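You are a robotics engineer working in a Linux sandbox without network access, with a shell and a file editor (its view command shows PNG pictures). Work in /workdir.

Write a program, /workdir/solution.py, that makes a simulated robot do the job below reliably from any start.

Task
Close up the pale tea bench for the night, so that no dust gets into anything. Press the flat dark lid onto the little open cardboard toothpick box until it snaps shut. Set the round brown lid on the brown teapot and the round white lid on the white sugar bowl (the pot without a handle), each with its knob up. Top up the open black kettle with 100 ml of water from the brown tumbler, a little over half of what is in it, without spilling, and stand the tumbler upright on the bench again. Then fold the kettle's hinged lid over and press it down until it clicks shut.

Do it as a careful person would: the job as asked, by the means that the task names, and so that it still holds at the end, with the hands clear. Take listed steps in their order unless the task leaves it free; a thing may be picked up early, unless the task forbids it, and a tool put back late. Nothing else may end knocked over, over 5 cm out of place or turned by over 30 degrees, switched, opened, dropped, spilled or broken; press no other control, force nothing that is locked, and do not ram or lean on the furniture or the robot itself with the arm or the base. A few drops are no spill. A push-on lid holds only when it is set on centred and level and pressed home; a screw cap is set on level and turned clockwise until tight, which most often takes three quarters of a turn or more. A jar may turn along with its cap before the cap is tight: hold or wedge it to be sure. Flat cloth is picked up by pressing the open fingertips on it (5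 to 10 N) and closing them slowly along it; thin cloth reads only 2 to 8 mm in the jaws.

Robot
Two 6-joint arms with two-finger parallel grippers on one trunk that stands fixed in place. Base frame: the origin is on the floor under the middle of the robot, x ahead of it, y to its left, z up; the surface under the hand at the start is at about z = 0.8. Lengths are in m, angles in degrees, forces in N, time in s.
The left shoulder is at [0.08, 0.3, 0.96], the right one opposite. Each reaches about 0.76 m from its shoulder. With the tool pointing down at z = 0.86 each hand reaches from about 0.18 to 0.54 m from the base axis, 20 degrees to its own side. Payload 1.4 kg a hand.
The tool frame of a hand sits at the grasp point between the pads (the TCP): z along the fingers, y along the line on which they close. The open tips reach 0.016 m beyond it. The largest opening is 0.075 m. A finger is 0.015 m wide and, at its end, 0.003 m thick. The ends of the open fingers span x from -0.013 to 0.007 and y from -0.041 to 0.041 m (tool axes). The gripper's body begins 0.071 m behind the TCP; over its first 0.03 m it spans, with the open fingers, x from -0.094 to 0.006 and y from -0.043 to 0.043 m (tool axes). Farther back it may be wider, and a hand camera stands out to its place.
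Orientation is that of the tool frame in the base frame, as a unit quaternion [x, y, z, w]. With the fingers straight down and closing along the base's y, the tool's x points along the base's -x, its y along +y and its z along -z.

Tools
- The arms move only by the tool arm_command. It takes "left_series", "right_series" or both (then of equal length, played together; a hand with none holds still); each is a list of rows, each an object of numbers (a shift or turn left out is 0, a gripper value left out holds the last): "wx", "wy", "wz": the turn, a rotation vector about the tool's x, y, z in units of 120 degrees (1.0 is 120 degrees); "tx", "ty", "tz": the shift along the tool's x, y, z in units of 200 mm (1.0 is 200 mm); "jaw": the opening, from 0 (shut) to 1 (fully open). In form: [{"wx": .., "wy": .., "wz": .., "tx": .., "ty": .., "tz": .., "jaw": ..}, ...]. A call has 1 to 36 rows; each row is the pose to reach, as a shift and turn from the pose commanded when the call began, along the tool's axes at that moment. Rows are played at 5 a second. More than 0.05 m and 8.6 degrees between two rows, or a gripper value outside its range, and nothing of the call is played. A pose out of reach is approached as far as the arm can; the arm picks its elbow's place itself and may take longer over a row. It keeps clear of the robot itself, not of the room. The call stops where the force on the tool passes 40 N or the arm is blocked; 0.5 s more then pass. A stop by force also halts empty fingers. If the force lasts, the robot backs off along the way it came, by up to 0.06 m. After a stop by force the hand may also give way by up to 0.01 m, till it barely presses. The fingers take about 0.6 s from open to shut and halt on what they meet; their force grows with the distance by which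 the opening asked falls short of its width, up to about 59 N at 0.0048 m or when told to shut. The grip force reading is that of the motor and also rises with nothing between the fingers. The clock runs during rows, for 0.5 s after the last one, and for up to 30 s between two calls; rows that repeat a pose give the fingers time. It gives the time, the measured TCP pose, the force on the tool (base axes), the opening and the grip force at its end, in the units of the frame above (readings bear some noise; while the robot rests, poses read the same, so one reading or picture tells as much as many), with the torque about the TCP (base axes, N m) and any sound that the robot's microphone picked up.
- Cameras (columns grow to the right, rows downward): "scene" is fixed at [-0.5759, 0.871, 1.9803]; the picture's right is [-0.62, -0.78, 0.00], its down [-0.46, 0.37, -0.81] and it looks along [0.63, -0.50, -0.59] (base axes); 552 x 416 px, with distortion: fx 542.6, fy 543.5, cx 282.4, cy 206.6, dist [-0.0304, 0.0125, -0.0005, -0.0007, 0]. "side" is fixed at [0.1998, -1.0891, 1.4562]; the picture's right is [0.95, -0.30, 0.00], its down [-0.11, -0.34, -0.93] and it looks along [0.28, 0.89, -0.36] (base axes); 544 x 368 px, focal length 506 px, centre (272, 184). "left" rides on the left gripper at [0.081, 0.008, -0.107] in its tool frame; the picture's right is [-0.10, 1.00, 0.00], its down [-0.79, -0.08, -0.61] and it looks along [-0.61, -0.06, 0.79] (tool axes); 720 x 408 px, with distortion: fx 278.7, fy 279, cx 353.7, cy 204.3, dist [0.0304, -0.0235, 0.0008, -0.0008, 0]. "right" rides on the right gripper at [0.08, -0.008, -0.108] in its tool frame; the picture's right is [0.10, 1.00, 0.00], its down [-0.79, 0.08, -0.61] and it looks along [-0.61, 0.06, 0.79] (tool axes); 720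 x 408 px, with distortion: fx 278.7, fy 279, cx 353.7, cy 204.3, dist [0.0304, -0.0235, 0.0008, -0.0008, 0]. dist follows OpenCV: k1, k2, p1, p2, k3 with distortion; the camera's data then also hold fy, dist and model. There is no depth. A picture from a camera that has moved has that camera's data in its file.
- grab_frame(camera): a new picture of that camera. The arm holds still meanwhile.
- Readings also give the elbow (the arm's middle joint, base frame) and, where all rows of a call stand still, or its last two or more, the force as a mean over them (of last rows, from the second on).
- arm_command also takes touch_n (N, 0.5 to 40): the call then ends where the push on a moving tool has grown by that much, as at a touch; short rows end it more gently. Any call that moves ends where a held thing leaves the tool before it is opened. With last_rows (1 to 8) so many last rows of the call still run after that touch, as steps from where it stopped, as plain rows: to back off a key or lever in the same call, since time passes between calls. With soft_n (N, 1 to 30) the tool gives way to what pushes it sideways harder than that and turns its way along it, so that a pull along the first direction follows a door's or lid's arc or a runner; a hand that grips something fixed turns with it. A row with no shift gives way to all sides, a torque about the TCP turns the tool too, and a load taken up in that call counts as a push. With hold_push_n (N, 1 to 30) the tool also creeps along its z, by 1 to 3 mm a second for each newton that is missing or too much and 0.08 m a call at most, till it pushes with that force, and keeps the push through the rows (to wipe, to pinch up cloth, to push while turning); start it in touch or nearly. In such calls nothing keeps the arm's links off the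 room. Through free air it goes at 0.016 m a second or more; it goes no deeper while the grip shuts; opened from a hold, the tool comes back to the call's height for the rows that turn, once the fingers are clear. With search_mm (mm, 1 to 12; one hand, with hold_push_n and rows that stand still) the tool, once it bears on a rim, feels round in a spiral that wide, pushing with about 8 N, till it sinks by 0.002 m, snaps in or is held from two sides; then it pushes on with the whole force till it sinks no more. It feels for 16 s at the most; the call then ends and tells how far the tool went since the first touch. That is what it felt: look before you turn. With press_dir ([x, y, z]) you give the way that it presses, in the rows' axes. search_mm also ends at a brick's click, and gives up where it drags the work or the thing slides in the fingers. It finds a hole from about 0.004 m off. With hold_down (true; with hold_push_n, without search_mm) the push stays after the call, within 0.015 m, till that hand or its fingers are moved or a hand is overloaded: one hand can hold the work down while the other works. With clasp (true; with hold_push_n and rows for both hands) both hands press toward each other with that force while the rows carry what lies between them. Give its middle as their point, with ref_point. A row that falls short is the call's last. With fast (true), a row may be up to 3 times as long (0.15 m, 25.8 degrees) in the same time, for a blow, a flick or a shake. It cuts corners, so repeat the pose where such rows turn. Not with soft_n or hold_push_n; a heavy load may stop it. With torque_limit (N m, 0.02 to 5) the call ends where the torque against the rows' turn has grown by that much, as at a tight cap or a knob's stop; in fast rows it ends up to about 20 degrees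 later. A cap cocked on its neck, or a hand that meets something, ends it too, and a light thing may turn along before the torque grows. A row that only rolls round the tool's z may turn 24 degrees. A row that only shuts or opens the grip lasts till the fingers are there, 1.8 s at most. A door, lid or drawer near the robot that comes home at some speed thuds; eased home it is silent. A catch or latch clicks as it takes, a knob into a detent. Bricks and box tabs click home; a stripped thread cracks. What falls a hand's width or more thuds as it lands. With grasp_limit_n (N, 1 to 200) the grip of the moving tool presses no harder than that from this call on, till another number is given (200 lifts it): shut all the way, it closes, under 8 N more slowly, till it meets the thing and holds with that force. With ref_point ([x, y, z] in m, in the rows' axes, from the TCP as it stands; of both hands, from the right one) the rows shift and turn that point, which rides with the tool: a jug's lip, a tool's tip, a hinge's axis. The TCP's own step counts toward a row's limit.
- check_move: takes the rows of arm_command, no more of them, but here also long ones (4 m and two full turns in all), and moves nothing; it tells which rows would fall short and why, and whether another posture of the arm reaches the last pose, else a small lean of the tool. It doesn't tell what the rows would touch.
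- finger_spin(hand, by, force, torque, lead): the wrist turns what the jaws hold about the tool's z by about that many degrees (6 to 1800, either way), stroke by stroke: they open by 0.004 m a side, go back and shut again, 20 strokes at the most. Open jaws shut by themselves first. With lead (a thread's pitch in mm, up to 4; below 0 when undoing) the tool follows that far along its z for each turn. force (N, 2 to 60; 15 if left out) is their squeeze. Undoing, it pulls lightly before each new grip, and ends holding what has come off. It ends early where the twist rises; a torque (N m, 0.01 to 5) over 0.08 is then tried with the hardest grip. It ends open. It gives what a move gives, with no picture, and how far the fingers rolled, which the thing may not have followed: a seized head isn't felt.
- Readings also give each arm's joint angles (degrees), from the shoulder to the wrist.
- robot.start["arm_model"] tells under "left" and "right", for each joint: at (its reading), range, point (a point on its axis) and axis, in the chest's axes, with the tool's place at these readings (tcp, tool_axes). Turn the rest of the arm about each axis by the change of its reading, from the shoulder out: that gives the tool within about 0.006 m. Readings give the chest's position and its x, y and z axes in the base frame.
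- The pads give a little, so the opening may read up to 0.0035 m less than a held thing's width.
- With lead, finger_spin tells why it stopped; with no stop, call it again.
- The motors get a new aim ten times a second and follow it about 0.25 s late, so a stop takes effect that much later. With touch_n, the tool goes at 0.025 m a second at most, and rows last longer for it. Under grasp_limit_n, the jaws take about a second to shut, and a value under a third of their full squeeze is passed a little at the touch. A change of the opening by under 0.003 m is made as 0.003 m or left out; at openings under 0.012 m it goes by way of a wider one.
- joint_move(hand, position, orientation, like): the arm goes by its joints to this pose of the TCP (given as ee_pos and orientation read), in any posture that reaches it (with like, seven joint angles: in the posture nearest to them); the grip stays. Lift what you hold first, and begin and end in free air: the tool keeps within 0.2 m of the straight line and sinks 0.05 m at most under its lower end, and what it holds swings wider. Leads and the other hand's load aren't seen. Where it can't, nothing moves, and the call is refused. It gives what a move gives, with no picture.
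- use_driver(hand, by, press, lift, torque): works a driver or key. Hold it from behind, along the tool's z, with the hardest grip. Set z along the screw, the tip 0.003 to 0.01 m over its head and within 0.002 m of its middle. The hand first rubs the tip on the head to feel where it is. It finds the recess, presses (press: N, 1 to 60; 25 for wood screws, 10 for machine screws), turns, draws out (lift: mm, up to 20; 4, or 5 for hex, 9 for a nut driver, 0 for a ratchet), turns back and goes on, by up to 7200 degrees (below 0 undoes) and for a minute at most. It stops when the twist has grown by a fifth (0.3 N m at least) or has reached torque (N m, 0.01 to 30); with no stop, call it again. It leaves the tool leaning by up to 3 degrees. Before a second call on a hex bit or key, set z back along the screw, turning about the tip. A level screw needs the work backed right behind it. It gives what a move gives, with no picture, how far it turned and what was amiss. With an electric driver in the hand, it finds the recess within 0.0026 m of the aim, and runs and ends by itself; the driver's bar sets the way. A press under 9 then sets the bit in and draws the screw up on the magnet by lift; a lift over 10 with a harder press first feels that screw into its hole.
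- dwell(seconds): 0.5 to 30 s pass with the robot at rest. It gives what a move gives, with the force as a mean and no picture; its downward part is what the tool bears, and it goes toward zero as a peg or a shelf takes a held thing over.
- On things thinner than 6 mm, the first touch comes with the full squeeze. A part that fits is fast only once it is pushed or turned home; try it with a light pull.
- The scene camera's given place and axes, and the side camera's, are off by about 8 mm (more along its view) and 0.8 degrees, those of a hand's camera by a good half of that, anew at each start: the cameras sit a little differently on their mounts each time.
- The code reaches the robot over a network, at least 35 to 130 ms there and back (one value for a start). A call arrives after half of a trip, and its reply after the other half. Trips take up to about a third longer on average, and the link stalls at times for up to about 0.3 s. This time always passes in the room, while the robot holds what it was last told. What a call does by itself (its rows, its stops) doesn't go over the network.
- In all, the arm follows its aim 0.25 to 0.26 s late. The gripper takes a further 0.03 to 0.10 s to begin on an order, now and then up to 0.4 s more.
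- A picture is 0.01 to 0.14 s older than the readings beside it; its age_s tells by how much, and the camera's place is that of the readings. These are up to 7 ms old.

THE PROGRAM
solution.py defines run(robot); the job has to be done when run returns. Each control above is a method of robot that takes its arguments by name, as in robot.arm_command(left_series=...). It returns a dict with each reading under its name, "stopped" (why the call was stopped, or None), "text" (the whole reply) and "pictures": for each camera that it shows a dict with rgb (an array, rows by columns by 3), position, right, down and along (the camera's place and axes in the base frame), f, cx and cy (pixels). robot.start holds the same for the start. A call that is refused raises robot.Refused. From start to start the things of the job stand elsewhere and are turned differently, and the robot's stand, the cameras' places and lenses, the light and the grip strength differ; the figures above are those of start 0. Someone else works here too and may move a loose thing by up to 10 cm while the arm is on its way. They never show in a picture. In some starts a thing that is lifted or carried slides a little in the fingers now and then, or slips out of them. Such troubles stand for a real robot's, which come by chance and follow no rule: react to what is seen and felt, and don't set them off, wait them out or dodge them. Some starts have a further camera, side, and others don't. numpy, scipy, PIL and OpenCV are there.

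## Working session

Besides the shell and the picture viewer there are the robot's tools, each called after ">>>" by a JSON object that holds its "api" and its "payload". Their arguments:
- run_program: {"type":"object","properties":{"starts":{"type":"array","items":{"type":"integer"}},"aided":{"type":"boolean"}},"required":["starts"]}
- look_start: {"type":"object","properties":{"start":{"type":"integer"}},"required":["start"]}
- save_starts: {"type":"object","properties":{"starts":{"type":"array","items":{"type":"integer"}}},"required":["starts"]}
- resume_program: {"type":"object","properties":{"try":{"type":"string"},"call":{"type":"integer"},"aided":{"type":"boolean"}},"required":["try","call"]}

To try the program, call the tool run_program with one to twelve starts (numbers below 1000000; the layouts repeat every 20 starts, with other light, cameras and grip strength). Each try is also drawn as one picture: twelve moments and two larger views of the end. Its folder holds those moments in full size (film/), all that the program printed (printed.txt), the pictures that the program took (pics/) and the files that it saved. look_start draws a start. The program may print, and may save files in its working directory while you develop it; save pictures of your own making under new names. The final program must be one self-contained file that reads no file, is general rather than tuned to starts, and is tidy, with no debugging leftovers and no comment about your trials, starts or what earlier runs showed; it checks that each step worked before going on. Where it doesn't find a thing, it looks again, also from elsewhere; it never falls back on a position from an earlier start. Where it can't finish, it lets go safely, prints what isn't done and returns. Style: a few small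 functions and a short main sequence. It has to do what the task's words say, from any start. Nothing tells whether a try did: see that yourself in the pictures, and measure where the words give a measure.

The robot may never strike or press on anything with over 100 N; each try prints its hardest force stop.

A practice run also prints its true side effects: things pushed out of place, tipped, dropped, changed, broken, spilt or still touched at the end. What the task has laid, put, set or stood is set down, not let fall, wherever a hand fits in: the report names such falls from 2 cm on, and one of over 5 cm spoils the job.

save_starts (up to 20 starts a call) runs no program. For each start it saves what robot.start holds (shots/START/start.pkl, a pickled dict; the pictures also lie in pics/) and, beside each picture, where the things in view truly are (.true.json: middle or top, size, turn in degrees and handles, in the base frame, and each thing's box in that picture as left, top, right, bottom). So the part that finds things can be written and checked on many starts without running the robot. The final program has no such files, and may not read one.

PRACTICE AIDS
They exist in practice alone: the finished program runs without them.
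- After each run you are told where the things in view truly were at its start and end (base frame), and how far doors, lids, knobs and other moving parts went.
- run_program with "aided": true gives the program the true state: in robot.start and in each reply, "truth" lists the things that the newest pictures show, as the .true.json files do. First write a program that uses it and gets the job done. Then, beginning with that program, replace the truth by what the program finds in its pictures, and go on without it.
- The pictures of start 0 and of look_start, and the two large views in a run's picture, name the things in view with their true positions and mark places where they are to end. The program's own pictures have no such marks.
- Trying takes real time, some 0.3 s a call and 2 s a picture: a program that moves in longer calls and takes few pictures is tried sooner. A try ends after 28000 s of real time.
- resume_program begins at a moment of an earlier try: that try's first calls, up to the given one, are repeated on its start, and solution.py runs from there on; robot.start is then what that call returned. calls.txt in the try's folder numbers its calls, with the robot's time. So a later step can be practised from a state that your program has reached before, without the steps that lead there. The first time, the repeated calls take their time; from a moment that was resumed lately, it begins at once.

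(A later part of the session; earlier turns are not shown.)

```bash
cd /workdir/src; cat e_job.py
```

```text
# ---------------------------------------------------------------- finding, picking up and setting down

VIEWPOINTS = [(40, 0.24, 0.24, 20), (25, 0.27, 0.32, 25), (22, 0.28, 0.26, 52), (5, 0.22, 0.22, 15), (55, 0.27, 0.2, 10),
              (-10, 0.25, 0.25, 15), (45, 0.3, 0.3, 45), (20, 0.28, 0.2, 0), (5, 0.32, 0.3, 45)]


def rise(pose, height):
    return shift(z=height) @ pose


def survey(scene, wanted, least=0):
    """Looks over the bench with both hands, from ever new viewpoints, until the wanted things are found."""
    for count, (heading, radius, height, lean) in enumerate(VIEWPOINTS):
        if count >= least and all(thing.sure for thing in wanted):
            break
        for arm in scene.arms:
            with suppress(Trouble):
                arm.go(arm.around(-heading * np.sign(arm.pivots[0, 1]), radius, BENCH + height, lean))
                scene.look(arm)
                if heading > 30:
                    arm.park()
    for arm in scene.arms:
        arm.park()
    missing = [thing.name for thing in wanted if not thing.sure]
    if missing:
        raise Trouble("can't find the " + " or the ".join(missing))


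def strain(arm, poses, but=(), width=None, least=0.002):
    """How awkward it is for the arm to go through these poses, the more so where it has had trouble; infinite if it can't."""
    postures = []
    for pose in poses:
        postures.append(arm.solve(pose, postures[-1]) if postures else arm.posture(pose))
        if postures[-1] is None:
            return np.inf
    postures = np.array(postures)
    room = arm.clearance(postures, but, width, landing=True)
    margin = np.degrees(np.minimum(postures - arm.limits[:, 0], arm.limits[:, 1] - postures).min(0))
    cramp = (np.maximum(0, 1 - margin / [20, 20, 52, 10, 30, 15]) ** 2) @ [6, 6, 30, 6, 6, 6]
    twist = norm((postures[0] - arm.limits.mean(1))[4:] * [1, 0.5]) ** 2
    snags = sum(any(distance(snag, pose, 0.1) < 0.04 for pose in poses) for snag in arm.snags)
    return cramp + twist + 2 * snags + 14 * max(0, 1 - room / 0.025) ** 3 if room > least else np.inf


def cheapest(plans):
    return min(plans, key=lambda plan: plan[0])


def best_plan(plans):
    cost, plan = cheapest(plans)
    if cost == np.inf:
        raise Trouble("no way is within reach and clear of the other things")
    return plan


def confirm(arm, thing, leeway=0.015):
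    """Looks at a thing; tells whether it is still where it was thought to be."""
    before = thing.pose
    return arm.scene.look(arm, thing) and distance(before, thing.pose, 0.05) < leeway


def grasp(arm, thing, grip, width, squeeze, backs):
    """Closes the fingers at a pose in the thing's frame, and looks again from these distances on the way."""
    arm.set_jaws(min(JAW, width + 0.024))
    start = thing.pose @ grip @ shift(z=-backs[0])
    arm.go(start)
    for back, leeway in zip(backs, (0.015, 0.006)):
        arm.settle(thing.pose @ grip @ shift(z=-back), 3, tries=3)
        if not confirm(arm, thing, leeway):
            arm.line(start)
            raise Trouble(f"the {thing.name} isn't where it was")
    close_on(arm, thing, grip, width, squeeze)


def close_on(arm, thing, grip, width, squeeze):
    arm.line(thing.pose @ grip, 0.5, rest=1)
    arm.settle(thing.pose @ grip, 1.2, 2, tries=8)
    arm.relax()
    arm.set_jaws(0, grasp_limit_n=squeeze)
    if abs(arm.width - width) > 0.004 or distance(arm.pose, thing.pose @ grip) > 0.007:
        let_go(arm)
        raise Trouble(f"the fingers missed the {thing.name}")


def lift(arm, thing, weight):
    """Takes up what the fingers have closed on."""
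    pose = arm.pose
    arm.thing, arm.held = thing, inv(pose) @ thing.pose
    thing.stands = thing.loose = False
    arm.bear(Z * weight)
    arm.line(rise(pose, 0.03), 0.5)


def backdrop(view, arm, pose):
    """Blinds the view to the floor and the things that lie behind the held one; returns how much of its outline is left."""
    view.pose = pose @ arm.mount
    behind = [part for thing in arm.scene.standing() for part in thing.solids()] + [place(arm.scene.things["kettle"].pose, DROP)]
    view.free = view.unladen * (1 - view.paint(behind, 3))
    view.pose = arm.mount
    return view.share(arm.load, view.free) / (0.01 + view.share(arm.load, view.unladen))


def check_grip(arm):
    if arm.width < 0.006:
        raise Trouble(f"the {arm.thing.name} has slipped out")


def check_hold(arm):
    """Sees how the held thing sits in the fingers now; tells whether the picture has made that clear.
    The thing is taken to have slid, or even turned, only if that fits the picture much better."""
    def merit(fit):
        """A flat lid's top has to fit as well, since its edge can pass for the outline."""
        tops = [arm.load[0][thing.parts[0][:, 2] > 0]] if thing.period else []
        qualities = [Fit(view, [top], thing.cue, thing.rough, fit.pose, spread(0.2, 0.2), reaches=(3,)).quality for top in tops]
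        return np.mean([fit.quality] + qualities) - 0.02 * fit.strain

    check_grip(arm)
    view, thing = arm.picture(), arm.thing
    bare = backdrop(view, arm, arm.pose)
    fits = [(0, Fit(view, arm.load, thing.cue, thing.rough, np.eye(4), spread(0.7, 0.7), reaches=(4, 3, 3)))]
    for doubt, degrees, pitches in ((0.06, 1, [0]), (0.2, 8, [0, -0.2, 0.2])) if bare > 0.6 else ():
        prior = np.diag(np.r_[0.004, 0.001, 0.004, np.radians([1.5, degrees, 1.5])] ** 2)
        fits += [(doubt, Fit(view, arm.load, thing.cue, thing.rough, np.eye(4), prior, np.r_[x, 0, z, 0, pitch, 0], (10, 8, 6, 4, 3, 3)))
                 for x, z, pitch in grid([0, -0.006, 0.006], [0, -0.006, 0.006], pitches)]
    fit = max(fits, key=lambda entry: merit(entry[1]) - entry[0])[1]
    clear = bare > 0.45 and fit.good(0.7 if thing.period else 0.54, 0.2)
    if clear:
        arm.held = fit.pose @ arm.held
    return clear


def inspect(arm):
    """Holds the load up before bare bench to see how it sits."""
    view = arm.picture()
    poses = [arm.around(heading, radius, BENCH + height, lean)
             for heading, radius, height, lean in grid(np.arange(-45, 46, 15), [0.22, 0.3], [0.07, 0.14, 0.2], [0, -15, 15])]
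    poses.sort(key=lambda pose: distance(arm.pose, pose) - 3 * backdrop(view, arm, pose))
    for pose in islice((pose for pose in poses if strain(arm, [pose]) < 4), 0, 9, 3):
        arm.go(pose)
        if check_hold(arm):
            return
    raise Trouble(f"can't see how the {arm.thing.name} sits in the fingers")


def lower(arm, pose):
    """Sets the held thing gently down on a pose from above; returns how far above it has come to rest.
    It never steps back up, since the joints' friction throws the hand about at each reversal."""
    goal = pose @ inv(arm.held)
    above = lambda: arm.pose[2, 3] - goal[2, 3]
    for height in (0.036, 0.027, 0.02, 0.015):
        arm.line(rise(goal, min(height, above())), 0.6, rest=1)
    firm = min(arm.slack, 0) - 0.008
    for _ in range(10):
        aside = above() > 0.0035 and norm(gap(arm.pose, goal)[:2]) > 0.0015
        if above() < -0.003 or arm.slack < firm and not aside:
            break
        arm.line(rise(goal, above() - (0 if aside else 0.005)), 0.4)
    return above()


def let_go(arm, back=0.06):
    arm.relax()
    arm.set_jaws(min(JAW, max(arm.width, 0.02) + 0.02))
    arm.thing = None
    arm.line(arm.pose @ shift(z=-back), 0.6)


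def put_back(arm):
    """Stands the held thing where it came from, or on the nearest free spot."""
    thing = arm.thing
    spots = sorted(grid(*[np.linspace(-0.08, 0.08, 9)] * 2), key=norm)
    poses = (shift(*spot) @ thing.pose for spot in spots)
    fixed = [arm.scene.things["kettle"]]
    pose = next((pose for k, pose in enumerate(poses) if strain(arm, [pose @ inv(arm.held)], [] if k else fixed) < np.inf), thing.pose)
    arm.go(rise(pose @ inv(arm.held), 0.05), 0.6)
    check_hold(arm)
    lower(arm, pose)
    thing.put(pose)
    thing.stands = thing.loose = True
    let_go(arm, 0.08)
    arm.scene.look(arm, thing)


def press(arm, sound, newtons):
    """Presses straight down, harder and harder, until the sound is heard."""
    for _ in range(0, newtons, 3):
        if sound not in arm.scene.heard:
            arm.bear(-3 * Z)
    arm.relax()
    return sound in arm.scene.heard


# ---------------------------------------------------------------- the loose lids

def lid_grips(lid):
    """Ways to hold a lid, as (penalty, the tool's pose in the lid's frame, width)."""
    if lid.period:
        return [((lean / 20) ** 2 + 20 * width,
                 shift(z=0.002 + 0.004 * np.sin(np.radians(lean))) @ pointing(yaw, lean) @ shift(-0.001, 0, -0.016), width)
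                for yaw, width in ((0, 0.037), (90, 0.062)) for lean in (15, 22, 28, 34, 40)]
    knob = lid.parts[-1]
    widest = knob[knob[:, 0] == knob[:, 0].max()].mean(0)
    return [((lean / 30) ** 2, shift(z=widest[2]) @ pointing(0, lean) @ shift(z=-0.008), 2 * widest[0] - 0.001)
            for lean in (0, 15, 30, 40, 46, 50, 53, 55)]


def hovering(tool, base, spot=(0.04, 0, 0.1)):
    """The pose near the seating one in which the base's mouth lies at this spot in the tool frame."""
    return tool @ frame(place(inv(tool) @ base.pose, Z * base.parts[-1][:, 2].max()) - spot)


def outlooks(arm, tool, base):
    """Poses near the seating one from which the camera sees both the base and the held lid, the best first."""
    def hidden(pose):
        arm.scene.aim(view, arm, pose, base)
        shown = view.share(base.solids(), view.free) / 2 + view.share(base.detail.solids(), view.free)
        return 4 * distance(tool, pose) - shown - min(0.8, backdrop(view, arm, pose))

    view = arm.picture()
    poses = [hovering(tool, base, spot) for spot in grid([0.02, 0.03, 0.04, 0.05], np.linspace(-0.09, 0.09, 7), [0.095])]
    return sorted((pose for pose in poses if strain(arm, [pose], least=0.01) < np.inf), key=hidden) + [hovering(tool, base)]


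def seatings(arm, lid, base, height, grip, width, least=0.002):
    """The turns in which a lid so held can go on its base, as (cost, its pose in the base's frame)."""
    seats = [shift(z=height) @ turn(Z, angle) for angle in range(0, 360, lid.period or 15)]
    tools = [base.pose @ seat @ grip for seat in seats]
    ways = [[tool, rise(tool, 0.036), hovering(tool, base)] for tool in tools]
    return [(strain(arm, way, [lid, base], width + 0.015, least), seat) for way, seat in zip(ways, seats)]


def plan_lid(scene, lid, base, height):
    plans = []
    for arm in scene.arms:
        for penalty, grip, width in lid_grips(lid):
            grips = [turn(Z, angle) @ grip for angle in range(0, 360, lid.period or 15)]
            cost, grip = cheapest((strain(arm, [lid.pose @ grip, lid.pose @ grip @ shift(z=-0.06)], [lid],
                                          min(JAW, width + 0.024)), grip) for grip in grips)
            if cost < np.inf:
                cost += penalty + cheapest(seatings(arm, lid, base, height, grip, width))[0]
            plans.append((cost, (arm, grip, width)))
    return best_plan(plans)


def fetch_lid(scene, lid, base, height, squeeze):
    arm, grip, width = plan_lid(scene, lid, base, height)
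    grasp(arm, lid, grip, width, squeeze, (0.06, 0.022))
    lift(arm, lid, 0.5)
    arm.held[1, 3] = 0  # the closing fingers have centred it
    return arm


def bring_over(arm, base, height):
    """Carries the held lid to just over its base, wherever that is by now; returns the pose it is to have."""
    planned, checked, tried = base.pose, False, []
    for _ in range(6):
        least = 0.002 if distance(planned, base.pose) < 0.015 else 0.012
        seat = best_plan(seatings(arm, arm.thing, base, height, inv(arm.held), arm.width, least))
        goals, before = outlooks(arm, base.pose @ seat @ inv(arm.held), base), base.pose
        goal = min(goals, key=lambda goal: sum(distance(goal, other) < 0.04 for other in tried))
        arm.go(goal)
        arm.settle(goal, 3, tries=3)
        if not confirm(arm, base):
            if distance(before, base.pose, 1) < 0.01:
                tried.append(goal)
                base.sure &= len(tried) < 2
                survey(arm.scene, [base])
            checked = False
        elif check_hold(arm) or checked:
            return base.pose @ seat
        else:
            inspect(arm)
            checked = True
    raise Trouble(f"can't get a clear look at the {base.name}")


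def cover(base, lid, height):
    base.reshape(base.parts + [part + Z * height for part in lid.parts])


def hooking(corner, depth, out, slant):
    """The lid's pose in its seat's frame, slanting down by so many mm along its length and width toward
    one corner, which lies so many mm below the box's rim and outside its two walls."""
    low = np.r_[corner * [0.031, 0.0185], 0]
    lean = spin(np.array([-corner[1] * slant[1] / 37, corner[0] * slant[0] / 62, 0]))
    return frame(low + np.r_[corner * out, 7 - depth] / 1000, lean) @ frame(-low)


HOOK = [(-20, (26, 20), (7, 9)), (-12, (18, 15), (7, 9)), (-6, (12, 11), (7, 9)), (-1.5, (7, 7.5), (7, 9)), (3, (1.5, 4.5), (7, 9)),
        (4.6, (-3.5, 2), (7, 9)), (4.8, (-5.5, -2.5), (2, 6)), (6, (-7.5, -5), (0, 0))]


def hook_on(arm, box, seat):
    """Lays the held lid on the box with one corner first. The walls beside it catch the box and draw it into line,
    and back toward its home if it has strayed."""
    way = lambda corner: [seat @ hooking(corner, *stop) @ inv(arm.held) for stop in HOOK]
    box.home = seat if box.home is None else box.home
    astray = (inv(seat) @ box.home)[:2, 3]
    for tool in best_plan((strain(arm, way(corner), [box], least=0.006) + 100 * corner @ astray, way(corner))
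                          for corner in grid([-1, 1], [-1, 1])):
        arm.line(tool, 0.3, rest=1)
    box.put(arm.pose @ arm.held)
    return (arm.pose @ arm.held)[2, 3] - seat[2, 3]


def left_standing(arm, box):
    """Tells whether the box has stayed on the bench: its black mouth then shows under the raised lid."""
    view = arm.picture()
    mouth = view.grey[view.paint(box.detail.solids(), 0) * view.free > 0]
    return np.sum(mouth < view.dim) >= 0.55 * len(mouth)


def shut_box(scene, lid, box):
    """The lid is pressed only once it has dropped over the box's rim. Else it is laid on anew, by the rim's height
    as it was felt; but a box that is wedged in it and rises with it is set down and pressed."""
    arm, felt = fetch_lid(scene, lid, box, 0.013, 25), 0
    for _ in range(3):
        height = hook_on(arm, box, rise(bring_over(arm, box, 0.013), felt))
        laid, felt = arm.pose, np.clip(felt + height - 0.0066, -0.002, 0.002)
        for wedged, newtons in enumerate((18, 24, 30, 30)):
            if (wedged or height < 0.0037) and press(arm, "snap", newtons):
                let_go(arm)
                return cover(box, lid, 0.013)
            arm.line(rise(laid, 0.024), 0.3)
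            if left_standing(arm, box):
                break
            arm.line(laid, 0.3)
        else:
            let_go(arm)
            lid.sure, lid.loose = False, True
            break
    raise Trouble("the box's lid doesn't snap on")


AIMS = np.array([(0.6, 0.6, 2), (1.8, 1.8, 1), (2.5, 0, 1), (0, 2.5, 1), (0, 0, 1.5), (1.5, -2, 2), (-2, 1.5, 2.5),
                 (-1.8, -1.8, 3)]) / 1000  # away from the arm's foot, toward the other arm, and the height that counts as seated


def set_lid(scene, lid, pot):
    """A lid that comes to rest high lies on the rim: it is lifted and tried again a little aside."""
    height = {"teapot": 0.087, "sugar bowl": 0.058}[pot.name]
    arm = fetch_lid(scene, lid, pot, height, 30)
    for away, across, seated in AIMS:
        pose = bring_over(arm, pot, height)
        aside = place(turn(Z, arm.heading(pose[:3, 3])), [away, -across * np.sign(arm.pivots[0, 1]), 0])
        if -0.005 < lower(arm, shift(*aside) @ pose) < seated:
            let_go(arm)
            cover(pot, lid, height)
            scene.look(arm)
            return
        arm.line(rise(arm.pose, 0.03))
    raise Trouble(f"the lid doesn't sit on the {pot.name}")
```

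```bash
cd /workdir/src; cat e_pour.py; cat tap.py
```

```text
# ---------------------------------------------------------------- pouring

DOSE = 100
LIP = np.array([0, -0.033, 0.13])
TUMBLER_GRIP = shift(z=0.094) @ pointing(0, 70) @ shift(z=-0.007)


def bore(z):
    return 26 + 5.3 * z / 130


def content(level, angle=0.0):
    """The ml in the tumbler, tipped by angle, when the water crosses its axis at level (mm)."""
    z = np.arange(6.05, 130, 0.1)
    cut = np.clip((level - z) / (bore(z) * np.tan(np.radians(angle)) + 0.05), -1, 1)
    return (bore(z) ** 2 * (np.arccos(-cut) + cut * np.sqrt(1 - cut ** 2))).sum() / 1e4


def angle_keeping(ml):
    """The tilt at which the tumbler holds this much, level with its lip."""
    angles = np.arange(89.0, 20, -1)
    return np.interp(ml, [content(130 - bore(130) * np.tan(np.radians(angle)), angle) for angle in angles], angles)


def pouring(kettle, heading, angle, inset=0.0):
    """The tumbler's pose with its lip over the kettle, and to one side of the lower finger."""
    lip = kettle.pose @ shift(-0.003, -0.018, np.interp(angle, [48, 78], [0.286, 0.248])) @ turn(Z, heading)
    return lip @ shift(y=np.interp(angle, [42, 48], [0.03, 0]) - inset) @ turn(X, angle) @ frame(-LIP) @ turn(Z, -17)


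def mouth_views(arm, tumbler):
    """Poses from which the hand's camera looks down into the tumbler, the steepest first."""
    mouth = place(tumbler.pose, Z * 0.13)
    facing, views = turn(Z, arm.heading(mouth)), []
    for yaw, lean, roll in grid([-30, -15, 0, 15, 30], np.arange(0, 61, 10), [0, -60, 60, -80, 80, -100, 100]):
        turned = facing @ pointing(yaw, lean) @ turn(Z, roll)
        for eye in grid([0, -0.015, -0.03, -0.045], [0, -0.015, 0.015, -0.03, 0.03], [0.11, 0.14]):
            x, y, depth = -place(facing, eye) @ (turned @ arm.mount)[:3, :3]
            if abs(x) < 0.85 * depth and -0.42 * depth < y < (0.1 if abs(x) > 0.7 * depth else -0.3) * depth:
                pose = shift(*mouth + place(facing, eye) - place(turned, arm.mount[:3, 3])) @ turned
                views.append((max(0.2, norm(eye[:2]) / eye[2]) + eye[2] + 0.2 * max(0, -y / depth - 0.2), pose))
    return (pose for _, pose in sorted(views, key=lambda view: view[0]) if strain(arm, [pose]) < 3.5)


def water_level(view, pose):
    """The height in mm of the water's edge, from its size beside that of the tumbler's mouth; or None."""
    mouth = [lathe((33.3, 130))]
    points, normals = view.outline([place(pose, mouth[0])])
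    steps = grid(*[np.linspace(-0.012, 0.012, 25)] * 2, [-0.006, 0, 0.006])
    best = steps[view.contrast(view.project(points + steps[:, None]), normals, "red", 2).argmax()]
    rim = Fit(view, mouth, "red", 0.3, shift(*best) @ pose, spread(5, 0.01), swell=0.01)
    view.free = view.free * view.paint([place(rim.pose, lathe((30.5, 130)))], 0)
    levels = np.arange(10.0, 120)
    rings = [view.outline([place(rim.pose, lathe((bore(level), level)))]) for level in levels]
    level = levels[np.argmax([view.contrast(view.project(points), normals, "water", 2) for points, normals in rings])]
    for _ in range(4):
        edge = Fit(view, [lathe((bore(level), level))], "water", 0.5, rim.pose, np.diag([1e-6, 1e-6, 1e-4, 1e-9, 1e-9, 1e-9]),
                   reaches=(4, 3), swell=0.01)
        level += edge.step[2] * 800
    return level if rim.good(0.7, 0.4) and edge.good(0.6, 0.4) else None


def measure_water(arm, tumbler):
    """The ml in the standing tumbler, by the middle one of three views."""
    def level_from(pose):
        arm.go(pose)
        return water_level(arm.picture(), tumbler.pose)

    arm.set_jaws(JAW)
    levels = list(islice(filter(None, map(level_from, islice(mouth_views(arm, tumbler), 0, 15, 3))), 3))
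    if not levels:
        tumbler.sure = False
        raise Trouble("can't see the water in the tumbler")
    return content(np.median(levels))


def plan_pour(scene, tumbler, kettle):
    plans = []
    for arm in scene.arms:
        grips = [turn(Z, arm.heading(tumbler.pose[:3, 3]) + aside) for aside in (0, -15, 15, -30, 30)]
        tools = [frame(tumbler.pose[:3, 3]) @ facing @ TUMBLER_GRIP for facing in grips]
        cost, tool = cheapest((strain(arm, [tool, tool @ shift(z=-0.09), rise(tool, 0.22)], [tumbler]), tool) for tool in tools)
        for heading in range(35, 71, 5):
            poses = [pouring(kettle, heading, angle, inset) @ TUMBLER_GRIP for angle, inset in ((42, 0), (55, 0), (70, 0.01), (80, 0.019))]
            plans.append((cost + strain(arm, poses, [tumbler]) + abs(heading - 50) / 20, (arm, tool, heading)))
    return best_plan(plans)


def check_rim(arm):
    """Sees from its rim how far the held tumbler has slid down in the fingers; with too little hold left, nothing is poured."""
    check_grip(arm)
    view, slides = arm.picture(steady=False), np.arange(-0.006, 0.036, 0.001)
    view.pose, view.free = arm.mount, view.unladen
    rims = view.project(place(arm.held, lathe((33.3, 130))[15:25] - Z * slides[:, None, None]))
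    scores = sum(view.contrast(rims, np.array([0, 1]), "pink", width) for width in (2, 5))
    if scores.max() > max(4, scores[np.abs(slides) < 0.0025].max() + 3):
        arm.held = arm.held @ shift(z=-slides[scores.argmax()])
    if inv(arm.held)[2, 3] > TUMBLER_GRIP[2, 3] + 0.012:
        raise Trouble("the tumbler has slid in the fingers")


def pour(arm, kettle, heading, angle):
    """Tips the held tumbler over the kettle up to the angle, and brings it back upright. A thin flow creeps back along
    the wall before it drips: so the pour begins briskly, and the lip goes farther in as the flow dies down."""
    tipped = lambda angle, inset=0.0: pouring(kettle, heading, angle, inset) @ inv(arm.held)
    high = arm.pose
    arm.line(tipped(42), 0.5)
    try:
        arm.settle(tipped(42), 4, degrees=1, tries=3)
        arm.line(tipped(48), 0.3)
        for short in (6, 3.5, 2, 1, 0.4, 0, 0, 0):
            if short > 1:
                check_rim(arm)
            arm.line(tipped(angle - short, 0.019 - 0.002 * short), 1 if short > 5 else 0.3)
    finally:
        if arm.width > 0.006:
            arm.follow([tipped(55, 0.012), tipped(48), tipped(42)], 0.5)
            arm.line(high, 0.5)


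def top_up(scene, tumbler, kettle):
    """Pours until the level has fallen by the dose. Some water lags behind the tilt; each pour tells how much."""
    lag, aim = 11.5, None
    for _ in range(4):
        left = measure_water(plan_pour(scene, tumbler, kettle)[0], tumbler)
        full = scene.full or left
        if full - left > DOSE - 10:
            return print(f"Poured {full - left:.0f} ml into the kettle.")
        if "click" in scene.heard:
            raise Trouble("the kettle's lid has fallen to")
        lag = lag if aim is None else (2 * lag + left - aim) / 3
        aim = full - DOSE - lag
        arm, tool, heading = plan_pour(scene, tumbler, kettle)
        scene.state[tumbler.slot[2]] = np.arctan2(tool[1, 2], tool[0, 2])
        grasp(arm, tumbler, TUMBLER_GRIP, 0.065, 70, (0.09, 0.055))
        lift(arm, tumbler, 3.7 + left / 100)
        scene.look(arm, kettle)
        if not kettle.sure:
            raise Trouble("the kettle isn't where it was")
        arm.line(rise(arm.pose, 0.19), 0.6)
        check_rim(arm)
        scene.full = full
        pour(arm, kettle, heading, angle_keeping(aim))
        put_back(arm)
    raise Trouble("too little water comes out")


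# ---------------------------------------------------------------- the kettle's lid

def plan_fold(scene, kettle):
    plans = []
    for arm in scene.arms:
        for yaw, lean in grid([60, 75, 90, 105], [70, 80, 88, 95]):
            grip = shift(-0.0746, 0, 0.022) @ pointing(yaw, lean) @ shift(-0.001, 0, -0.007)
            tools = [kettle.pose @ hinge(angle) @ grip for angle in np.linspace(scene.lid_angle, 0, 4)]
            cost = strain(arm, tools + [tools[0] @ shift(z=-0.07)], [kettle], 0.045)
            plans.append((cost + abs(yaw - 90) / 30 + (lean / 60) ** 2, (arm, grip)))
    return best_plan(plans)


def shut_kettle(scene, kettle):
    """Folds the lid over by its knob and presses it down. If the knob isn't there, the lid may have fallen to."""
    arm, grip = plan_fold(scene, kettle)
    start = kettle.pose @ hinge(scene.lid_angle) @ grip @ shift(z=-0.07)
    arm.set_jaws(0.048)
    arm.go(start)
    arm.settle(start, 3, tries=3)
    scene.track(arm.picture(), arm, kettle.detail)
    try:
        close_on(arm, kettle, hinge(scene.lid_angle) @ grip, 0.021, 20)
    except Trouble:
        scene.swing_lid(OPEN - scene.lid_angle)
        raise
    arm.follow([kettle.pose @ hinge(angle) @ grip for angle in np.linspace(scene.lid_angle, 0, 12)], 0.35)
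    scene.swing_lid(0)
    clicked = press(arm, "click", 24)
    let_go(arm, 0.07)
    if not clicked:
        raise Trouble("the kettle's lid isn't shut")


# ---------------------------------------------------------------- the job

STEPS = [("shut the toothpick box", shut_box, "box lid", "box"),
         ("set the lid on the teapot", set_lid, "teapot lid", "teapot"),
         ("set the lid on the sugar bowl", set_lid, "sugar lid", "sugar bowl"),
         ("top up the kettle", top_up, "tumbler", "kettle"),
         ("shut the kettle", shut_kettle, "kettle")]


def withdraw(arm):
    """Empties the hand and takes it out of the way; what has fallen out of it is to be looked for again."""
    if arm.thing:
        arm.set_jaws(0)
        if arm.width < 0.006:
            arm.thing.sure, arm.thing.loose, arm.thing = False, True, None
            arm.set_jaws(0.04)
        else:
            with suppress(Trouble):
                arm.line(rise(arm.pose, 0.03), 0.5)
            put_back(arm)
    elif arm.shut:
        let_go(arm)
    arm.park()


def clear_hands(scene):
    for arm in scene.arms:
        withdraw(arm)


def persist(scene, step, *names):
    """Tries a step until it has worked; tells whether it has."""
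    things = [scene.things[name] for name in names]
    for _ in range(4):
        try:
            clear_hands(scene)
            survey(scene, things)
            step(scene, *things)
            return True
        except Trouble as trouble:
            print("Trouble:", trouble)
            for arm in scene.arms:
                arm.snags.append(arm.pose)
            for thing in things:
                thing.sure = thing.sure and not thing.stands
    return False


def run(robot):
    scene = Scene()
    for arm in [Arm(robot, scene, side) for side in ("left", "right")]:
        with suppress(Trouble):
            arm.calibrate()
    with suppress(Trouble):
        survey(scene, scene.things.values(), least=3)
    undone = [title for title, *step in STEPS if not persist(scene, *step)]
    persist(scene, clear_hands)
    print("Not done: " + "; ".join(undone) if undone else "The tea bench is closed up.")


# ---- DEV
import pickle, time, functools
LOG=[]; TRUTH={}; NOTE=[]
np.set_printoptions(precision=1,suppress=True,linewidth=160)
def tilt(pose):
    return np.degrees(np.arccos(np.clip(pose[2, 2], -1, 1)))


class Tap:
    def __init__(s,robot):
        s.r=robot; s.start=robot.start; s.Refused=robot.Refused; s.n=0; s.t=0; LOG.append(('start',{},robot.start))
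    def __getattr__(s,name):
        f=getattr(s.r,name)
        def call(**kw):
            r=f(**kw); s.n+=1; s.t=r.get('time_s',s.t); q=dict(r)
            for t in r.get('truth',[]) or []: TRUTH[t['name']]=t
            if q.get('pictures'): q['pictures']={c:{**p,'rgb':cv2.imencode('.png',p['rgb'])[1]} for c,p in q['pictures'].items()}
            LOG.append((name,kw,q)); return r
        return call
def mm(a,b): return gap(a,b)*np.r_[[1000]*3,[57.3]*3]
def note(*a): NOTE.append('%d t%.0f p%d '%(ROBOT.n,ROBOT.t,sum(e[0]=='grab_frame' for e in LOG))+' '.join(str(x) for x in a))
def spy(name,show):
    f=globals()[name]
    def g(*a,**k):
        h=getattr(a[0],'held',None)
        try: r=f(*a,**k)
        except Trouble as e: note(name,'TROUBLE',e); raise
        note(name,*show(a,r,h)); return r
    globals()[name]=g
spy('confirm',lambda a,r,h:(a[1].name,r,a[1].pose[:2,3]*1000))
spy('close_on',lambda a,r,h:(a[0].side,a[1].name,'w%.1f'%(a[0].width*1000),'lean%.0f'%(180-tilt(a[0].pose)),mm(a[1].pose@a[2],a[0].pose)))
spy('check_hold',lambda a,r,h:(r,mm(h,a[0].held),))
spy('check_rim',lambda a,r,h:(mm(h,a[0].held)[:3],))
spy('inspect',lambda a,r,h:())
spy('lower',lambda a,r,h:('%.1f'%(r*1000),mm(a[1],a[0].pose@a[0].held),a[0].force))
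spy('hook_on',lambda a,r,h:('%.1f'%(r*1000),a[0].force))
spy('press',lambda a,r,h:(r,a[0].scene.heard))
spy('let_go',lambda a,r,h:())
spy('survey',lambda a,r,h:())
spy('measure_water',lambda a,r,h:('%.1f'%r,))
spy('pour',lambda a,r,h:(a[2],'%.1f'%a[3]))
_pic=Arm.picture
def _picture(arm,**k):
    v=_pic(arm,**k); sc=arm.scene
    LOG.append(('mark',{},dict(side=arm.side,state=sc.state.copy(),cov=sc.cov.astype('f4'),q=[a.q for a in sc.arms],w=[a.width for a in sc.arms],lash=[a.lash for a in sc.arms],mount=arm.mount,thing=arm.thing and arm.thing.name,held=arm.held,lid=sc.lid_angle,
        flags={n:(t.stands,t.sure,t.loose,len(t.parts)) for n,t in sc.things.items()})))
    return v
Arm.picture=_picture
_run=run
def run(robot):
    global ROBOT
    ROBOT=Tap(robot)
    try: _run(ROBOT)
    finally: pickle.dump(LOG,open('log.pkl','wb')); open('notes.txt','w').write('\n'.join(NOTE)+'\n')
```

```bash
cd /workdir; for s in 78 80 88; do echo == $s; grep -v "survey$\|let_go\|check_rim \[0. 0. 0.\]" runs/067_start$s/notes.txt | head -70; cat runs/067_start$s/printed.txt; done; cat src/t78.py src/t85.py src/dv.py src/mv.py
```

```text
== 78
36 t63 p9 confirm box lid True [429.2 278.9]
39 t66 p10 confirm box lid True [428.7 279.2]
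44 t73 p10 close_on left box lid w61.6 lean28 [-1.3 -0.3 -0.8 -0.1  0.4 -0.1]
51 t80 p12 confirm box False [511.3 308.7]
56 t87 p13 check_hold False [0. 0. 0. 0. 0. 0.]
68 t98 p13 lower -0.0 [-1.8  0.6 -0.   0.1  0.2  0. ] [-9.4 -0.6 11.3]
78 t116 p15 confirm box lid True [427.8 278.2]
81 t119 p16 confirm box lid True [427.8 278.1]
84 t125 p16 close_on left box lid w36.7 lean15 [-0.2  0.7  1.3 -0.1  0.2 -0.1]
92 t134 p18 confirm box True [511.9 308.9]
94 t135 p19 check_hold True [ 0.2  0.1 -0.1  0.   0.1  0. ]
94 t135 p19 hook_on TROUBLE no way is within reach and clear of the other things
99 t142 p20 check_hold True [ 0.1  0.1 -0.1  0.1  0.1  0.1]
108 t150 p20 lower -0.2 [ 0.2  0.6 -0.2  0.2 -0.1  0. ] [-0.7  1.   7.1]
119 t173 p22 confirm box lid True [428.4 276.9]
122 t176 p23 confirm box lid True [428.4 277.3]
125 t182 p23 close_on left box lid w36.7 lean15 [-1.4  1.1  0.1  0.2  0.   0.2]
132 t189 p25 confirm box True [512.3 309.1]
134 t190 p26 check_hold True [ 0.2  0.1 -0.1  0.   0.   0.1]
134 t190 p26 hook_on TROUBLE no way is within reach and clear of the other things
139 t198 p27 check_hold True [ 0.1  0.  -0.1  0.  -0.   0. ]
148 t206 p27 lower -0.3 [-0.4  0.5 -0.3 -0.1  0.1  0.2] [ 0.3 -0.2  7.6]
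158 t227 p29 confirm box lid True [428.3 277.2]
161 t230 p30 confirm box lid True [428.3 277.4]
164 t236 p30 close_on left box lid w36.7 lean15 [-1.1 -0.2 -0.1  0.1  0.6 -0.1]
171 t243 p31 check_hold True [ 0.   0.2 -0.2  0.2 -0.  -0.1]
182 t253 p31 lower -0.9 [-1.1 -0.6 -0.9 -0.2  0.1  0.1] [-1.4  1.3  6.2]
192 t285 p33 confirm teapot lid True [ 398.6 -162.9]
195 t288 p34 confirm teapot lid True [ 398.7 -162.5]
198 t293 p34 close_on right teapot lid w14.8 lean40 [ 0.3 -0.1  0.8  0.2 -0.5 -0. ]
205 t304 p36 confirm teapot True [ 636.5 -176.3]
207 t305 p37 check_hold True [ 5.3 -0.1  5.9  0.1 -0.   0. ]
219 t316 p37 lower -0.0 [ 2.  -0.1  0.   0.1 -0.7 -0.1] [-0.2  0.3  2.9]
229 t346 p39 confirm sugar lid True [491.7 138.5]
232 t349 p40 confirm sugar lid True [491.9 138.8]
235 t354 p40 close_on left sugar lid w18.7 lean40 [ 0.3 -0.6  1.6  0.1 -0.2  0.2]
242 t363 p42 confirm sugar bowl True [567.8   1.4]
244 t365 p43 check_hold True [-0.6  0.  -0.3  0.4  0.  -0.3]
253 t374 p43 lower -0.4 [ 2.5 -1.8 -0.3 -0.5 -0.8 -0.3] [ 2.9 -1.2  3. ]
269 t402 p47 measure_water 184.2
273 t412 p48 confirm tumbler True [579.2 380.7]
276 t415 p49 confirm tumbler True [579.6 380.1]
281 t423 p49 close_on left tumbler w64.0 lean70 [-0.1  0.4 -1.5 -0.1  0.2 -0. ]
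306 t468 p55 pour 55 73.9
309 t473 p56 check_hold True [-0.   0.3  0.1 -0.1 -0.   0.1]
318 t481 p56 lower -3.1 [ 2.7  0.6 -3.   0.2 -0.8 -0.1] [ 0.2 -0.5  1.7]
335 t505 p61 measure_water 87.2
344 t532 p62 close_on left kettle w23.0 lean88 [ 0.7  0.1  0.5 -0.1 -0.4  0.2]
347 t546 p62 press True heard: click
Trouble: no way is within reach and clear of the other things
Trouble: no way is within reach and clear of the other things
Trouble: no way is within reach and clear of the other things
Trouble: no way is within reach and clear of the other things
Poured 97 ml into the kettle.
Not done: shut the toothpick box
== 80
37 t63 p9 confirm box lid True [383.7 227.3]
40 t66 p10 confirm box lid True [382.8 227.2]
46 t75 p10 close_on left box lid w61.6 lean22 [-1.  -0.  -1.6 -0.   0.1  0.3]
53 t82 p12 confirm box False [456.9 137.7]
58 t89 p13 check_hold True [-0.2  0.  -0.2 -0.1  0.   0.2]
67 t97 p13 lower -1.0 [ 0.3 -0.  -1.   0.3 -0.2  0.1] [-3.7  0.7 11.8]
78 t114 p15 confirm box lid True [384.  227.7]
81 t117 p16 confirm box lid True [383.4 227.8]
87 t126 p16 close_on left box lid w61.6 lean28 [-1.1 -0.2 -1.3 -0.1  0.1 -0.2]
94 t134 p18 confirm box True [456.9 137.4]
96 t135 p19 check_hold True [-0.4 -0.  -0.3 -0.1 -0.   0.1]
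96 t135 p19 hook_on TROUBLE no way is within reach and clear of the other things
101 t144 p20 check_hold True [-0.   0.2 -0.  -0.1  0.   0.1]
110 t152 p20 lower -0.8 [ 0.1 -0.2 -0.7  0.1 -0.2 -0. ] [-6.9  1.5 10.7]
121 t169 p22 confirm box lid True [385.1 227.4]
125 t173 p23 confirm box lid True [384.3 227.6]
128 t178 p23 close_on left box lid w61.6 lean28 [ 0.3 -0.4  0.9  0.1 -0.2  0. ]
135 t187 p25 confirm box True [457.2 137.4]
137 t188 p26 check_hold True [-0.5 -0.  -0.3 -0.1 -0.   0.1]
137 t188 p26 hook_on TROUBLE no way is within reach and clear of the other things
142 t197 p27 check_hold True [ 0.   0.2 -0.  -0.   0.   0.1]
156 t209 p27 lower 5.7 [ 1.1  1.3  5.8  0.1 -0.5  0.5] [0.1 0.8 2.8]
166 t225 p29 confirm box lid True [386.4 228.9]
169 t227 p30 confirm box lid True [385.9 228.9]
176 t237 p30 close_on left box lid w61.6 lean28 [-1.  -0.3  0.1 -0.2  0.3 -0.1]
183 t245 p32 confirm box True [457.5 137.5]
185 t247 p33 check_hold True [ 0.1 -0.   0.  -0.1  0.   0.1]
185 t247 p33 hook_on TROUBLE no way is within reach and clear of the other things
190 t257 p34 check_hold True [ 0.   0.2 -0.  -0.   0.   0. ]
201 t266 p34 lower -2.0 [ 1.   0.6 -1.9  0.1 -0.5  0.2] [-3.  -0.4 13.5]
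211 t297 p36 confirm teapot lid True [352.4 -41.8]
214 t300 p37 confirm teapot lid True [351.6 -40.8]
221 t310 p37 close_on right teapot lid w14.7 lean30 [ 0.1  1.1  0.3  0.2  0.2 -0.3]
230 t322 p39 confirm teapot True [ 594.3 -222.2]
232 t323 p40 check_hold True [-0.5  0.  -0.1  0.1 -0.3 -0. ]
243 t334 p40 lower -3.1 [ 1.6  0.6 -3.   0.1 -1.1  0.2] [6.7 0.8 5.6]
253 t366 p42 confirm sugar lid True [346.   74.5]
256 t368 p43 confirm sugar lid True [346.1  74.8]
261 t376 p43 close_on right sugar lid w19.1 lean46 [ 0.2 -0.6 -1.2  0.1  0.2  0.1]
269 t387 p45 confirm sugar bowl True [650.1 -90.9]
271 t389 p46 check_hold True [-1.2  0.3 -0.1  0.  -0.4 -0.1]
281 t398 p46 lower -2.3 [ 2.7  1.  -2.2  0.2 -0.8 -0. ] [5.  4.2 3. ]
298 t438 p50 measure_water 181.4
302 t448 p51 confirm tumbler True [533.2 327.1]
306 t451 p52 confirm tumbler True [532.6 327.5]
313 t461 p52 close_on left tumbler w65.1 lean70 [ 0.7  0.3  1.8  0.1 -0.3  0.2]
336 t504 p57 pour 50 74.3
339 t509 p58 check_hold True [ 0. -0. -0.  0.  0. -0.]
350 t519 p58 lower -0.7 [ 5.1  0.5 -0.6 -0.  -1.1  0.3] [-0.7  0.5  2.9]
366 t553 p62 measure_water 83.5
376 t580 p63 close_on left kettle w23.1 lean89 [ 0.5  0.6  1.  -0.4 -0.3 -0.1]
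379 t594 p63 press True heard: click
Trouble: no way is within reach and clear of the other things
Trouble: no way is within reach and clear of the other things
Trouble: no way is within reach and clear of the other things
Trouble: no way is within reach and clear of the other things
Poured 98 ml into the kettle.
Not done: shut the toothpick box
== 88
42 t72 p11 confirm box lid True [330.5 229.8]
46 t76 p12 confirm box lid True [330.4 230.1]
50 t83 p12 close_on left box lid w36.6 lean15 [ 0.5 -0.9  0.5 -0.3 -0.2 -0.7]
57 t92 p14 confirm box True [366.9 134. ]
59 t93 p15 check_hold True [ 0.2 -0.  -0.   0.   0.   0. ]
67 t107 p15 hook_on 1.4 [-3.7  0.9  0.5]
70 t111 p15 press True heard: snap
78 t144 p16 confirm teapot lid True [ 440.2 -143.5]
82 t148 p17 confirm teapot lid True [ 440.  -143.9]
85 t153 p17 close_on right teapot lid w14.7 lean0 [-0.2 -0.7 -0.2 -0.   0.   0. ]
95 t168 p19 confirm teapot True [ 414.6 -281.1]
97 t169 p20 check_hold True [-0.3  0.  -0.  -0.  -0.1  0. ]
108 t181 p20 lower -2.4 [ 0.8 -0.9 -2.4 -0.1 -0.6 -0. ] [-4.  -0.6 10.6]
119 t214 p22 confirm sugar lid True [377.   24.3]
122 t217 p23 confirm sugar lid True [376.8  24.4]
128 t227 p23 close_on TROUBLE the fingers missed the sugar lid
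142 t270 p26 confirm sugar lid True [393.   27.5]
146 t273 p27 confirm sugar lid True [392.1  26. ]
155 t287 p27 close_on TROUBLE the fingers missed the sugar lid
168 t327 p30 confirm sugar lid True [406.   31.2]
171 t330 p31 confirm sugar lid True [405.5  31.6]
178 t341 p31 close_on TROUBLE the fingers missed the sugar lid
191 t383 p34 confirm sugar lid True [415.   35.5]
194 t386 p35 confirm sugar lid True [415.6  36.1]
200 t395 p35 close_on TROUBLE the fingers missed the sugar lid
211 t423 p38 measure_water 178.1
215 t431 p39 confirm tumbler True [479.5 329.3]
218 t434 p40 confirm tumbler True [479.3 329.8]
222 t440 p40 close_on left tumbler w65.0 lean70 [-0.6  0.6  0.9  0.1 -0.1  0. ]
245 t483 p45 pour 50 74.8
248 t488 p46 check_hold True [-0.   0.5  0.  -0.1 -0.   0.1]
256 t496 p46 lower -3.4 [ 0.2 -0.9 -3.4 -0.1 -0.1 -0.2] [-0.3 -0.5  1.3]
271 t525 p50 measure_water 78.0
281 t550 p51 close_on right kettle w23.0 lean106 [ 3.3 -2.3  0.7  1.2 -2.4 -0.4]
284 t565 p51 press True heard: snapheard: click
Trouble: the fingers missed the sugar lid
Trouble: the fingers missed the sugar lid
Trouble: the fingers missed the sugar lid
Trouble: the fingers missed the sugar lid
Poured 100 ml into the kettle.
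Not done: set the lid on the sugar bowl
"when did things truly move"
import os
from dv import *
run,s=sys.argv[1:3]; names=sys.argv[3:] or ['smoked tumbler','kettle']; last={}
for n,a,kw,q in moves(load(run,s)):
    for t in q.get('truth',[]) or []:
        if t['name'] in names:
            k=(tuple(t['centre']),t['yaw'],t['tilt'])
            if last.get(t['name'])!=k and n<int(os.environ.get('TO',9999)): print(n,t['name'],k)
            last[t['name']]=k
"replay one look: fits of track"
from mv import *
import lib
run,s,p,name=sys.argv[1:5]
for n,sc,a,T in marks(run,s):
    if a.bench_colour is None: a.picture()
    if n==int(p):
        old=lib.Thing.fit
        def fit(t,*x,**k):
            f=old(t,*x,**k); print(t.name,'q %.2f shown %.2f strain %.1f'%(f.quality,f.shown,f.strain),f.step*MD); return f
        lib.Thing.fit=fit
        print(sc.look(a,sc.things[name])); break
import sys,glob,pickle,time; sys.path.insert(0,'/workdir/dev')
from lib import *
from vw import sheet,plot
np.set_printoptions(precision=1,suppress=True,linewidth=200)
NAMES={'kettle':'kettle base','teapot':'brown teapot','tumbler':'smoked tumbler','teapot lid':'teapot lid','sugar lid':'sugar bowl lid','sugar bowl':'sugar bowl','box lid':'toothpick box lid','box':'empty toothpick box'}
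MD=np.r_[[1000]*3,[57.3]*3]
def folder(run,s=None): return sorted(glob.glob(f'/workdir/runs/{int(run):03d}_start{"*" if s is None else s}'))
def load(run,s=None): return pickle.load(open(folder(run,s)[0]+'/log.pkl','rb'))
def runstarts(run): return sorted(int(d.split('start')[1]) for d in folder(run))
def decode(r): return {**r,'pictures':{c:{**p,'rgb':cv2.imdecode(p['rgb'],1)} for c,p in r['pictures'].items()}}
class Fake:
    def __init__(s,st): s.start=st
    def dwell(s,seconds): return None
    def grab_frame(s,camera): return decode(s.frame)
_read=Arm.read
Arm.read=lambda a,r: r and _read(a,r)
def replay(L):
    "yields (scene, arm, truth) at each picture; arm.picture() gives it"
    r=Fake(L[0][2]); sc=Scene(); arms={s:Arm(r,sc,s) for s in('left','right')}; T={t['name']:t for t in r.start.get('truth',[])}
    for name,kw,q in L[1:]:
        if name=='mark': continue
        for t in q.get('truth',[]) or []: T[t['name']]=t
        if name=='grab_frame':
            if kw['camera'] in arms: r.frame=q; yield sc,arms[kw['camera']],T
        elif 'left_ee_pos' in q:
            for a in arms.values(): a.read(q)
def dots(im,uv,col):
    for u,v in uv:
        if abs(u)<900 and abs(v)<900: cv2.circle(im,(int(u*16),int(v*16)),12,col,-1,cv2.LINE_AA,4)
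def show(v,sc=None,parts=(),gamma=.7):
    im=(255*(np.clip(v.rgb,0,255)/255.)**gamma).astype(np.uint8)
    for P in ([t.solids() for t in sc.standing()] if sc else [])+list(parts): dots(im,v.project(v.outline(P,70)[0]),(0,255,0))
    return im
def terr(t,T):
    u=T.get(NAMES[t.name])
    if not u: return np.full(3,np.nan)
    c=np.array(u['centre'][:2]); 
    if t.name=='teapot': c=c+.003*np.array([np.cos(np.radians(u['yaw'])),np.sin(np.radians(u['yaw']))])
    dy=(np.degrees(t.scene.state[t.slot][2])-u['yaw']+t.period/2)%t.period-t.period/2 if t.period else 0
    return np.r_[(t.pose[:2,3]-c)*1000,dy]
def pics(run,s=None): return [decode(q)['pictures'][kw['camera']]['rgb'] for n,kw,q in load(run,s) if n=='grab_frame']
def gam(i,g=.6): return (255*(i/255.)**g).astype(np.uint8)
def moves(L):
    "yields (index, arm, kw, reply) after each arm_command, with arm.command tracked"
    r=Fake(L[0][2]); sc=Scene(); arms={s:Arm(r,sc,s) for s in('left','right')}; n=0
    for name,kw,q in L[1:]:
        if name=='mark': continue
        n+=1
        if 'left_ee_pos' in q:
            for a in arms.values(): a.read(q)
        for s,a in arms.items():
            if name=='arm_command' and s+'_series' in kw:
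                w=kw[s+'_series'][-1]; a.command=a.reading if q['stopped'] else a.command@nudge(np.eye(4),np.array([w[k] for k in('tx','ty','tz','wx','wy','wz')])*np.repeat([.2,np.radians(120)],3)); yield n,a,kw,q

def tilt(pose):
    return np.degrees(np.arccos(np.clip(pose[2, 2], -1, 1)))


"mv.py run start i j k... : pictures with overlays of the marks (state before the picture is used) and after"
from dv import *
def marks(run,s):
    L=load(run,s); r=Fake(L[0][2]); sc=Scene(); arms={x:Arm(r,sc,x) for x in('left','right')}; T={t['name']:t for t in r.start.get('truth',[])}; n=0
    for name,kw,q in L[1:]:
        if name=='mark':
            sc.state=q['state'].copy(); sc.cov=q['cov'].astype(float)
            for a,qq,w in zip(sc.arms,q['q'],q['w']): a.q=qq; a.width=w; a.thing=None
            for a,l in zip(sc.arms,q.get('lash',[0,0])): a.lash=l
            a=arms[q['side']]; a.thing=q['thing'] and sc.things[q['thing']]; a.held=q['held']; a.mount=q.get('mount',a.mount)
            if q['lid']!=sc.lid_angle: sc.swing_lid(q['lid'])
            for k,(st,su,lo,np_) in q['flags'].items():
                t=sc.things[k]; t.stands,t.sure,t.loose=st,su,lo
                if np_>len(t.parts):
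                    l,h={'box':('box lid',.013),'teapot':('teapot lid',.087),'sugar bowl':('sugar lid',.058)}[k]; cover(t,sc.things[l],h)
            yield n,sc,a,T
        else:
            for t in q.get('truth',[]) or []: T[t['name']]=t
            if name=='grab_frame': r.frame=q; n+=1
def overlay(sc,a,g=.5,knob=False):
    v=a.picture(); im=show(v,sc,[t.detail.solids() for t in sc.standing() if t.detail],gamma=g)
    if a.thing: dots(im,v.project(v.outline([place(a.pose,p) for p in a.load],70)[0]),(255,0,0))
    return im
if __name__=='__main__':
    run,s=sys.argv[1:3]; want=list(map(int,sys.argv[3:])); ims=[]
    for n,sc,a,T in marks(run,s):
        if n in want:
            im=overlay(sc,a,knob=True); cv2.putText(im,str(n)+a.side[0],(5,20),0,.7,(255,255,0),2); ims.append(im)
        elif a.bench_colour is None: a.picture()
    sheet(ims,2)
```

```bash
cd /workdir/src; export OMP_NUM_THREADS=1; cat t73.py; python3 t78.py 67 88 "sugar bowl lid"; python3 t73.py 67 88 117 132; python3 mv.py 67 88 22 23 26 27
```

```text
"t73.py run start from to: reading, command lead, force per call"
from dv import *
run,s,i,j=sys.argv[1:5]; L=load(run,s); st=L[0][2]; n=0
P=lambda q,side: frame(np.array(q[side+'_ee_pos']),Rotation.from_quat(q[side+'_orientation']).as_matrix())
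cmd={x:P(st,x) for x in('left','right')}
for name,kw,q in L[1:]:
    if name=='mark': continue
    n+=1
    if name=='arm_command':
        side='left' if 'left_series' in kw else 'right'; r=kw[side+'_series'][-1]
        cmd[side]=cmd[side]@nudge(np.eye(4),np.array([r[k] for k in("tx","ty","tz","wx","wy","wz")])*np.repeat([0.2,np.radians(120)],3))
        if q['stopped']: cmd[side]=P(q,side)
        if int(i)<=n<=int(j): print(n,side[0],len(kw[side+'_series']),P(q,side)[:3,3]*1000,'lead',gap(P(q,side),cmd[side])*np.r_[[1000]*3,[57.3]*3],'F',np.array(q[side+'_ft_force']),'w%.1f'%(q[side+'_grip_width']*1000))
1 sugar bowl lid ((0.376, 0.024, 0.818), 70.0, 0)
124 sugar bowl lid ((0.377, 0.025, 0.818), 70.0, 0)
125 sugar bowl lid ((0.381, 0.022, 0.818), 69.0, 0)
126 sugar bowl lid ((0.393, 0.027, 0.818), 70.0, 0)
152 sugar bowl lid ((0.393, 0.026, 0.818), 70.0, 0)
153 sugar bowl lid ((0.405, 0.031, 0.818), 70.0, 0)
175 sugar bowl lid ((0.405, 0.033, 0.818), 69.0, 0)
176 sugar bowl lid ((0.414, 0.037, 0.818), 70.0, 0)
177 sugar bowl lid ((0.415, 0.037, 0.818), 70.0, 0)
197 sugar bowl lid ((0.42, 0.036, 0.818), 70.0, 0)
198 sugar bowl lid ((0.428, 0.04, 0.818), 69.0, 1)
199 sugar bowl lid ((0.428, 0.04, 0.818), 69.0, 0)
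200 sugar bowl lid ((0.428, 0.04, 0.818), 70.0, 0)
117 r 3 [345.5  -1.  896.2] lead [-11.9   1.7  17.2   0.5   0.8   1. ] F [ 3.8  2.9 -0.1] w42.9
120 r 4 [358.   25.3 870.8] lead [-9.1  2.1 12.2  0.   1.5  0.6] F [-2.3 -3.7 -0.1] w42.9
123 r 4 [364.9  35.2 851.8] lead [-11.1   4.2  12.1   0.2   1.6   1. ] F [-1.3 -2.3  1.2] w42.9
124 r 4 [376.4  39.  846.6] lead [-11.5  -3.8   5.2  -1.2   1.7   0.3] F [-3.2 -0.9  1.7] w42.9
125 r 4 [378.   40.6 848. ] lead [-13.1  -5.4   3.8  -1.6   1.9   0.3] F [-2.6 -2.   1.8] w18.6
126 r 4 [389.4  45.3 848.1] lead [-11.4  -4.7  -0.1  -1.5   1.7   0.3] F [-2.8 -1.1  5. ] w18.6
127 r 4 [390.1  44.5 846.1] lead [-12.1  -3.9   1.9  -1.3   1.7   0.6] F [-3.3 -1.8  3.4] w39.7
128 r 6 [368.4   4.  878.2] lead [-11.9  -1.1  15.5  -0.4   1.4   1. ] F [ 2.4  3.1 -1.2] w39.7
129 r 20 [ 262.5 -301.5 1032.5] lead [-4.9 -0.2 19.3 -0.4  0.8  0.2] F [ 1.   1.  -1.6] w39.7
130 l 10 [ 237.9  135.6 1040.6] lead [ 2.9 -1.1  2.1 -0.3 -0.7 -0. ] F [-1.3  2.6 -2.9] w56.6
```

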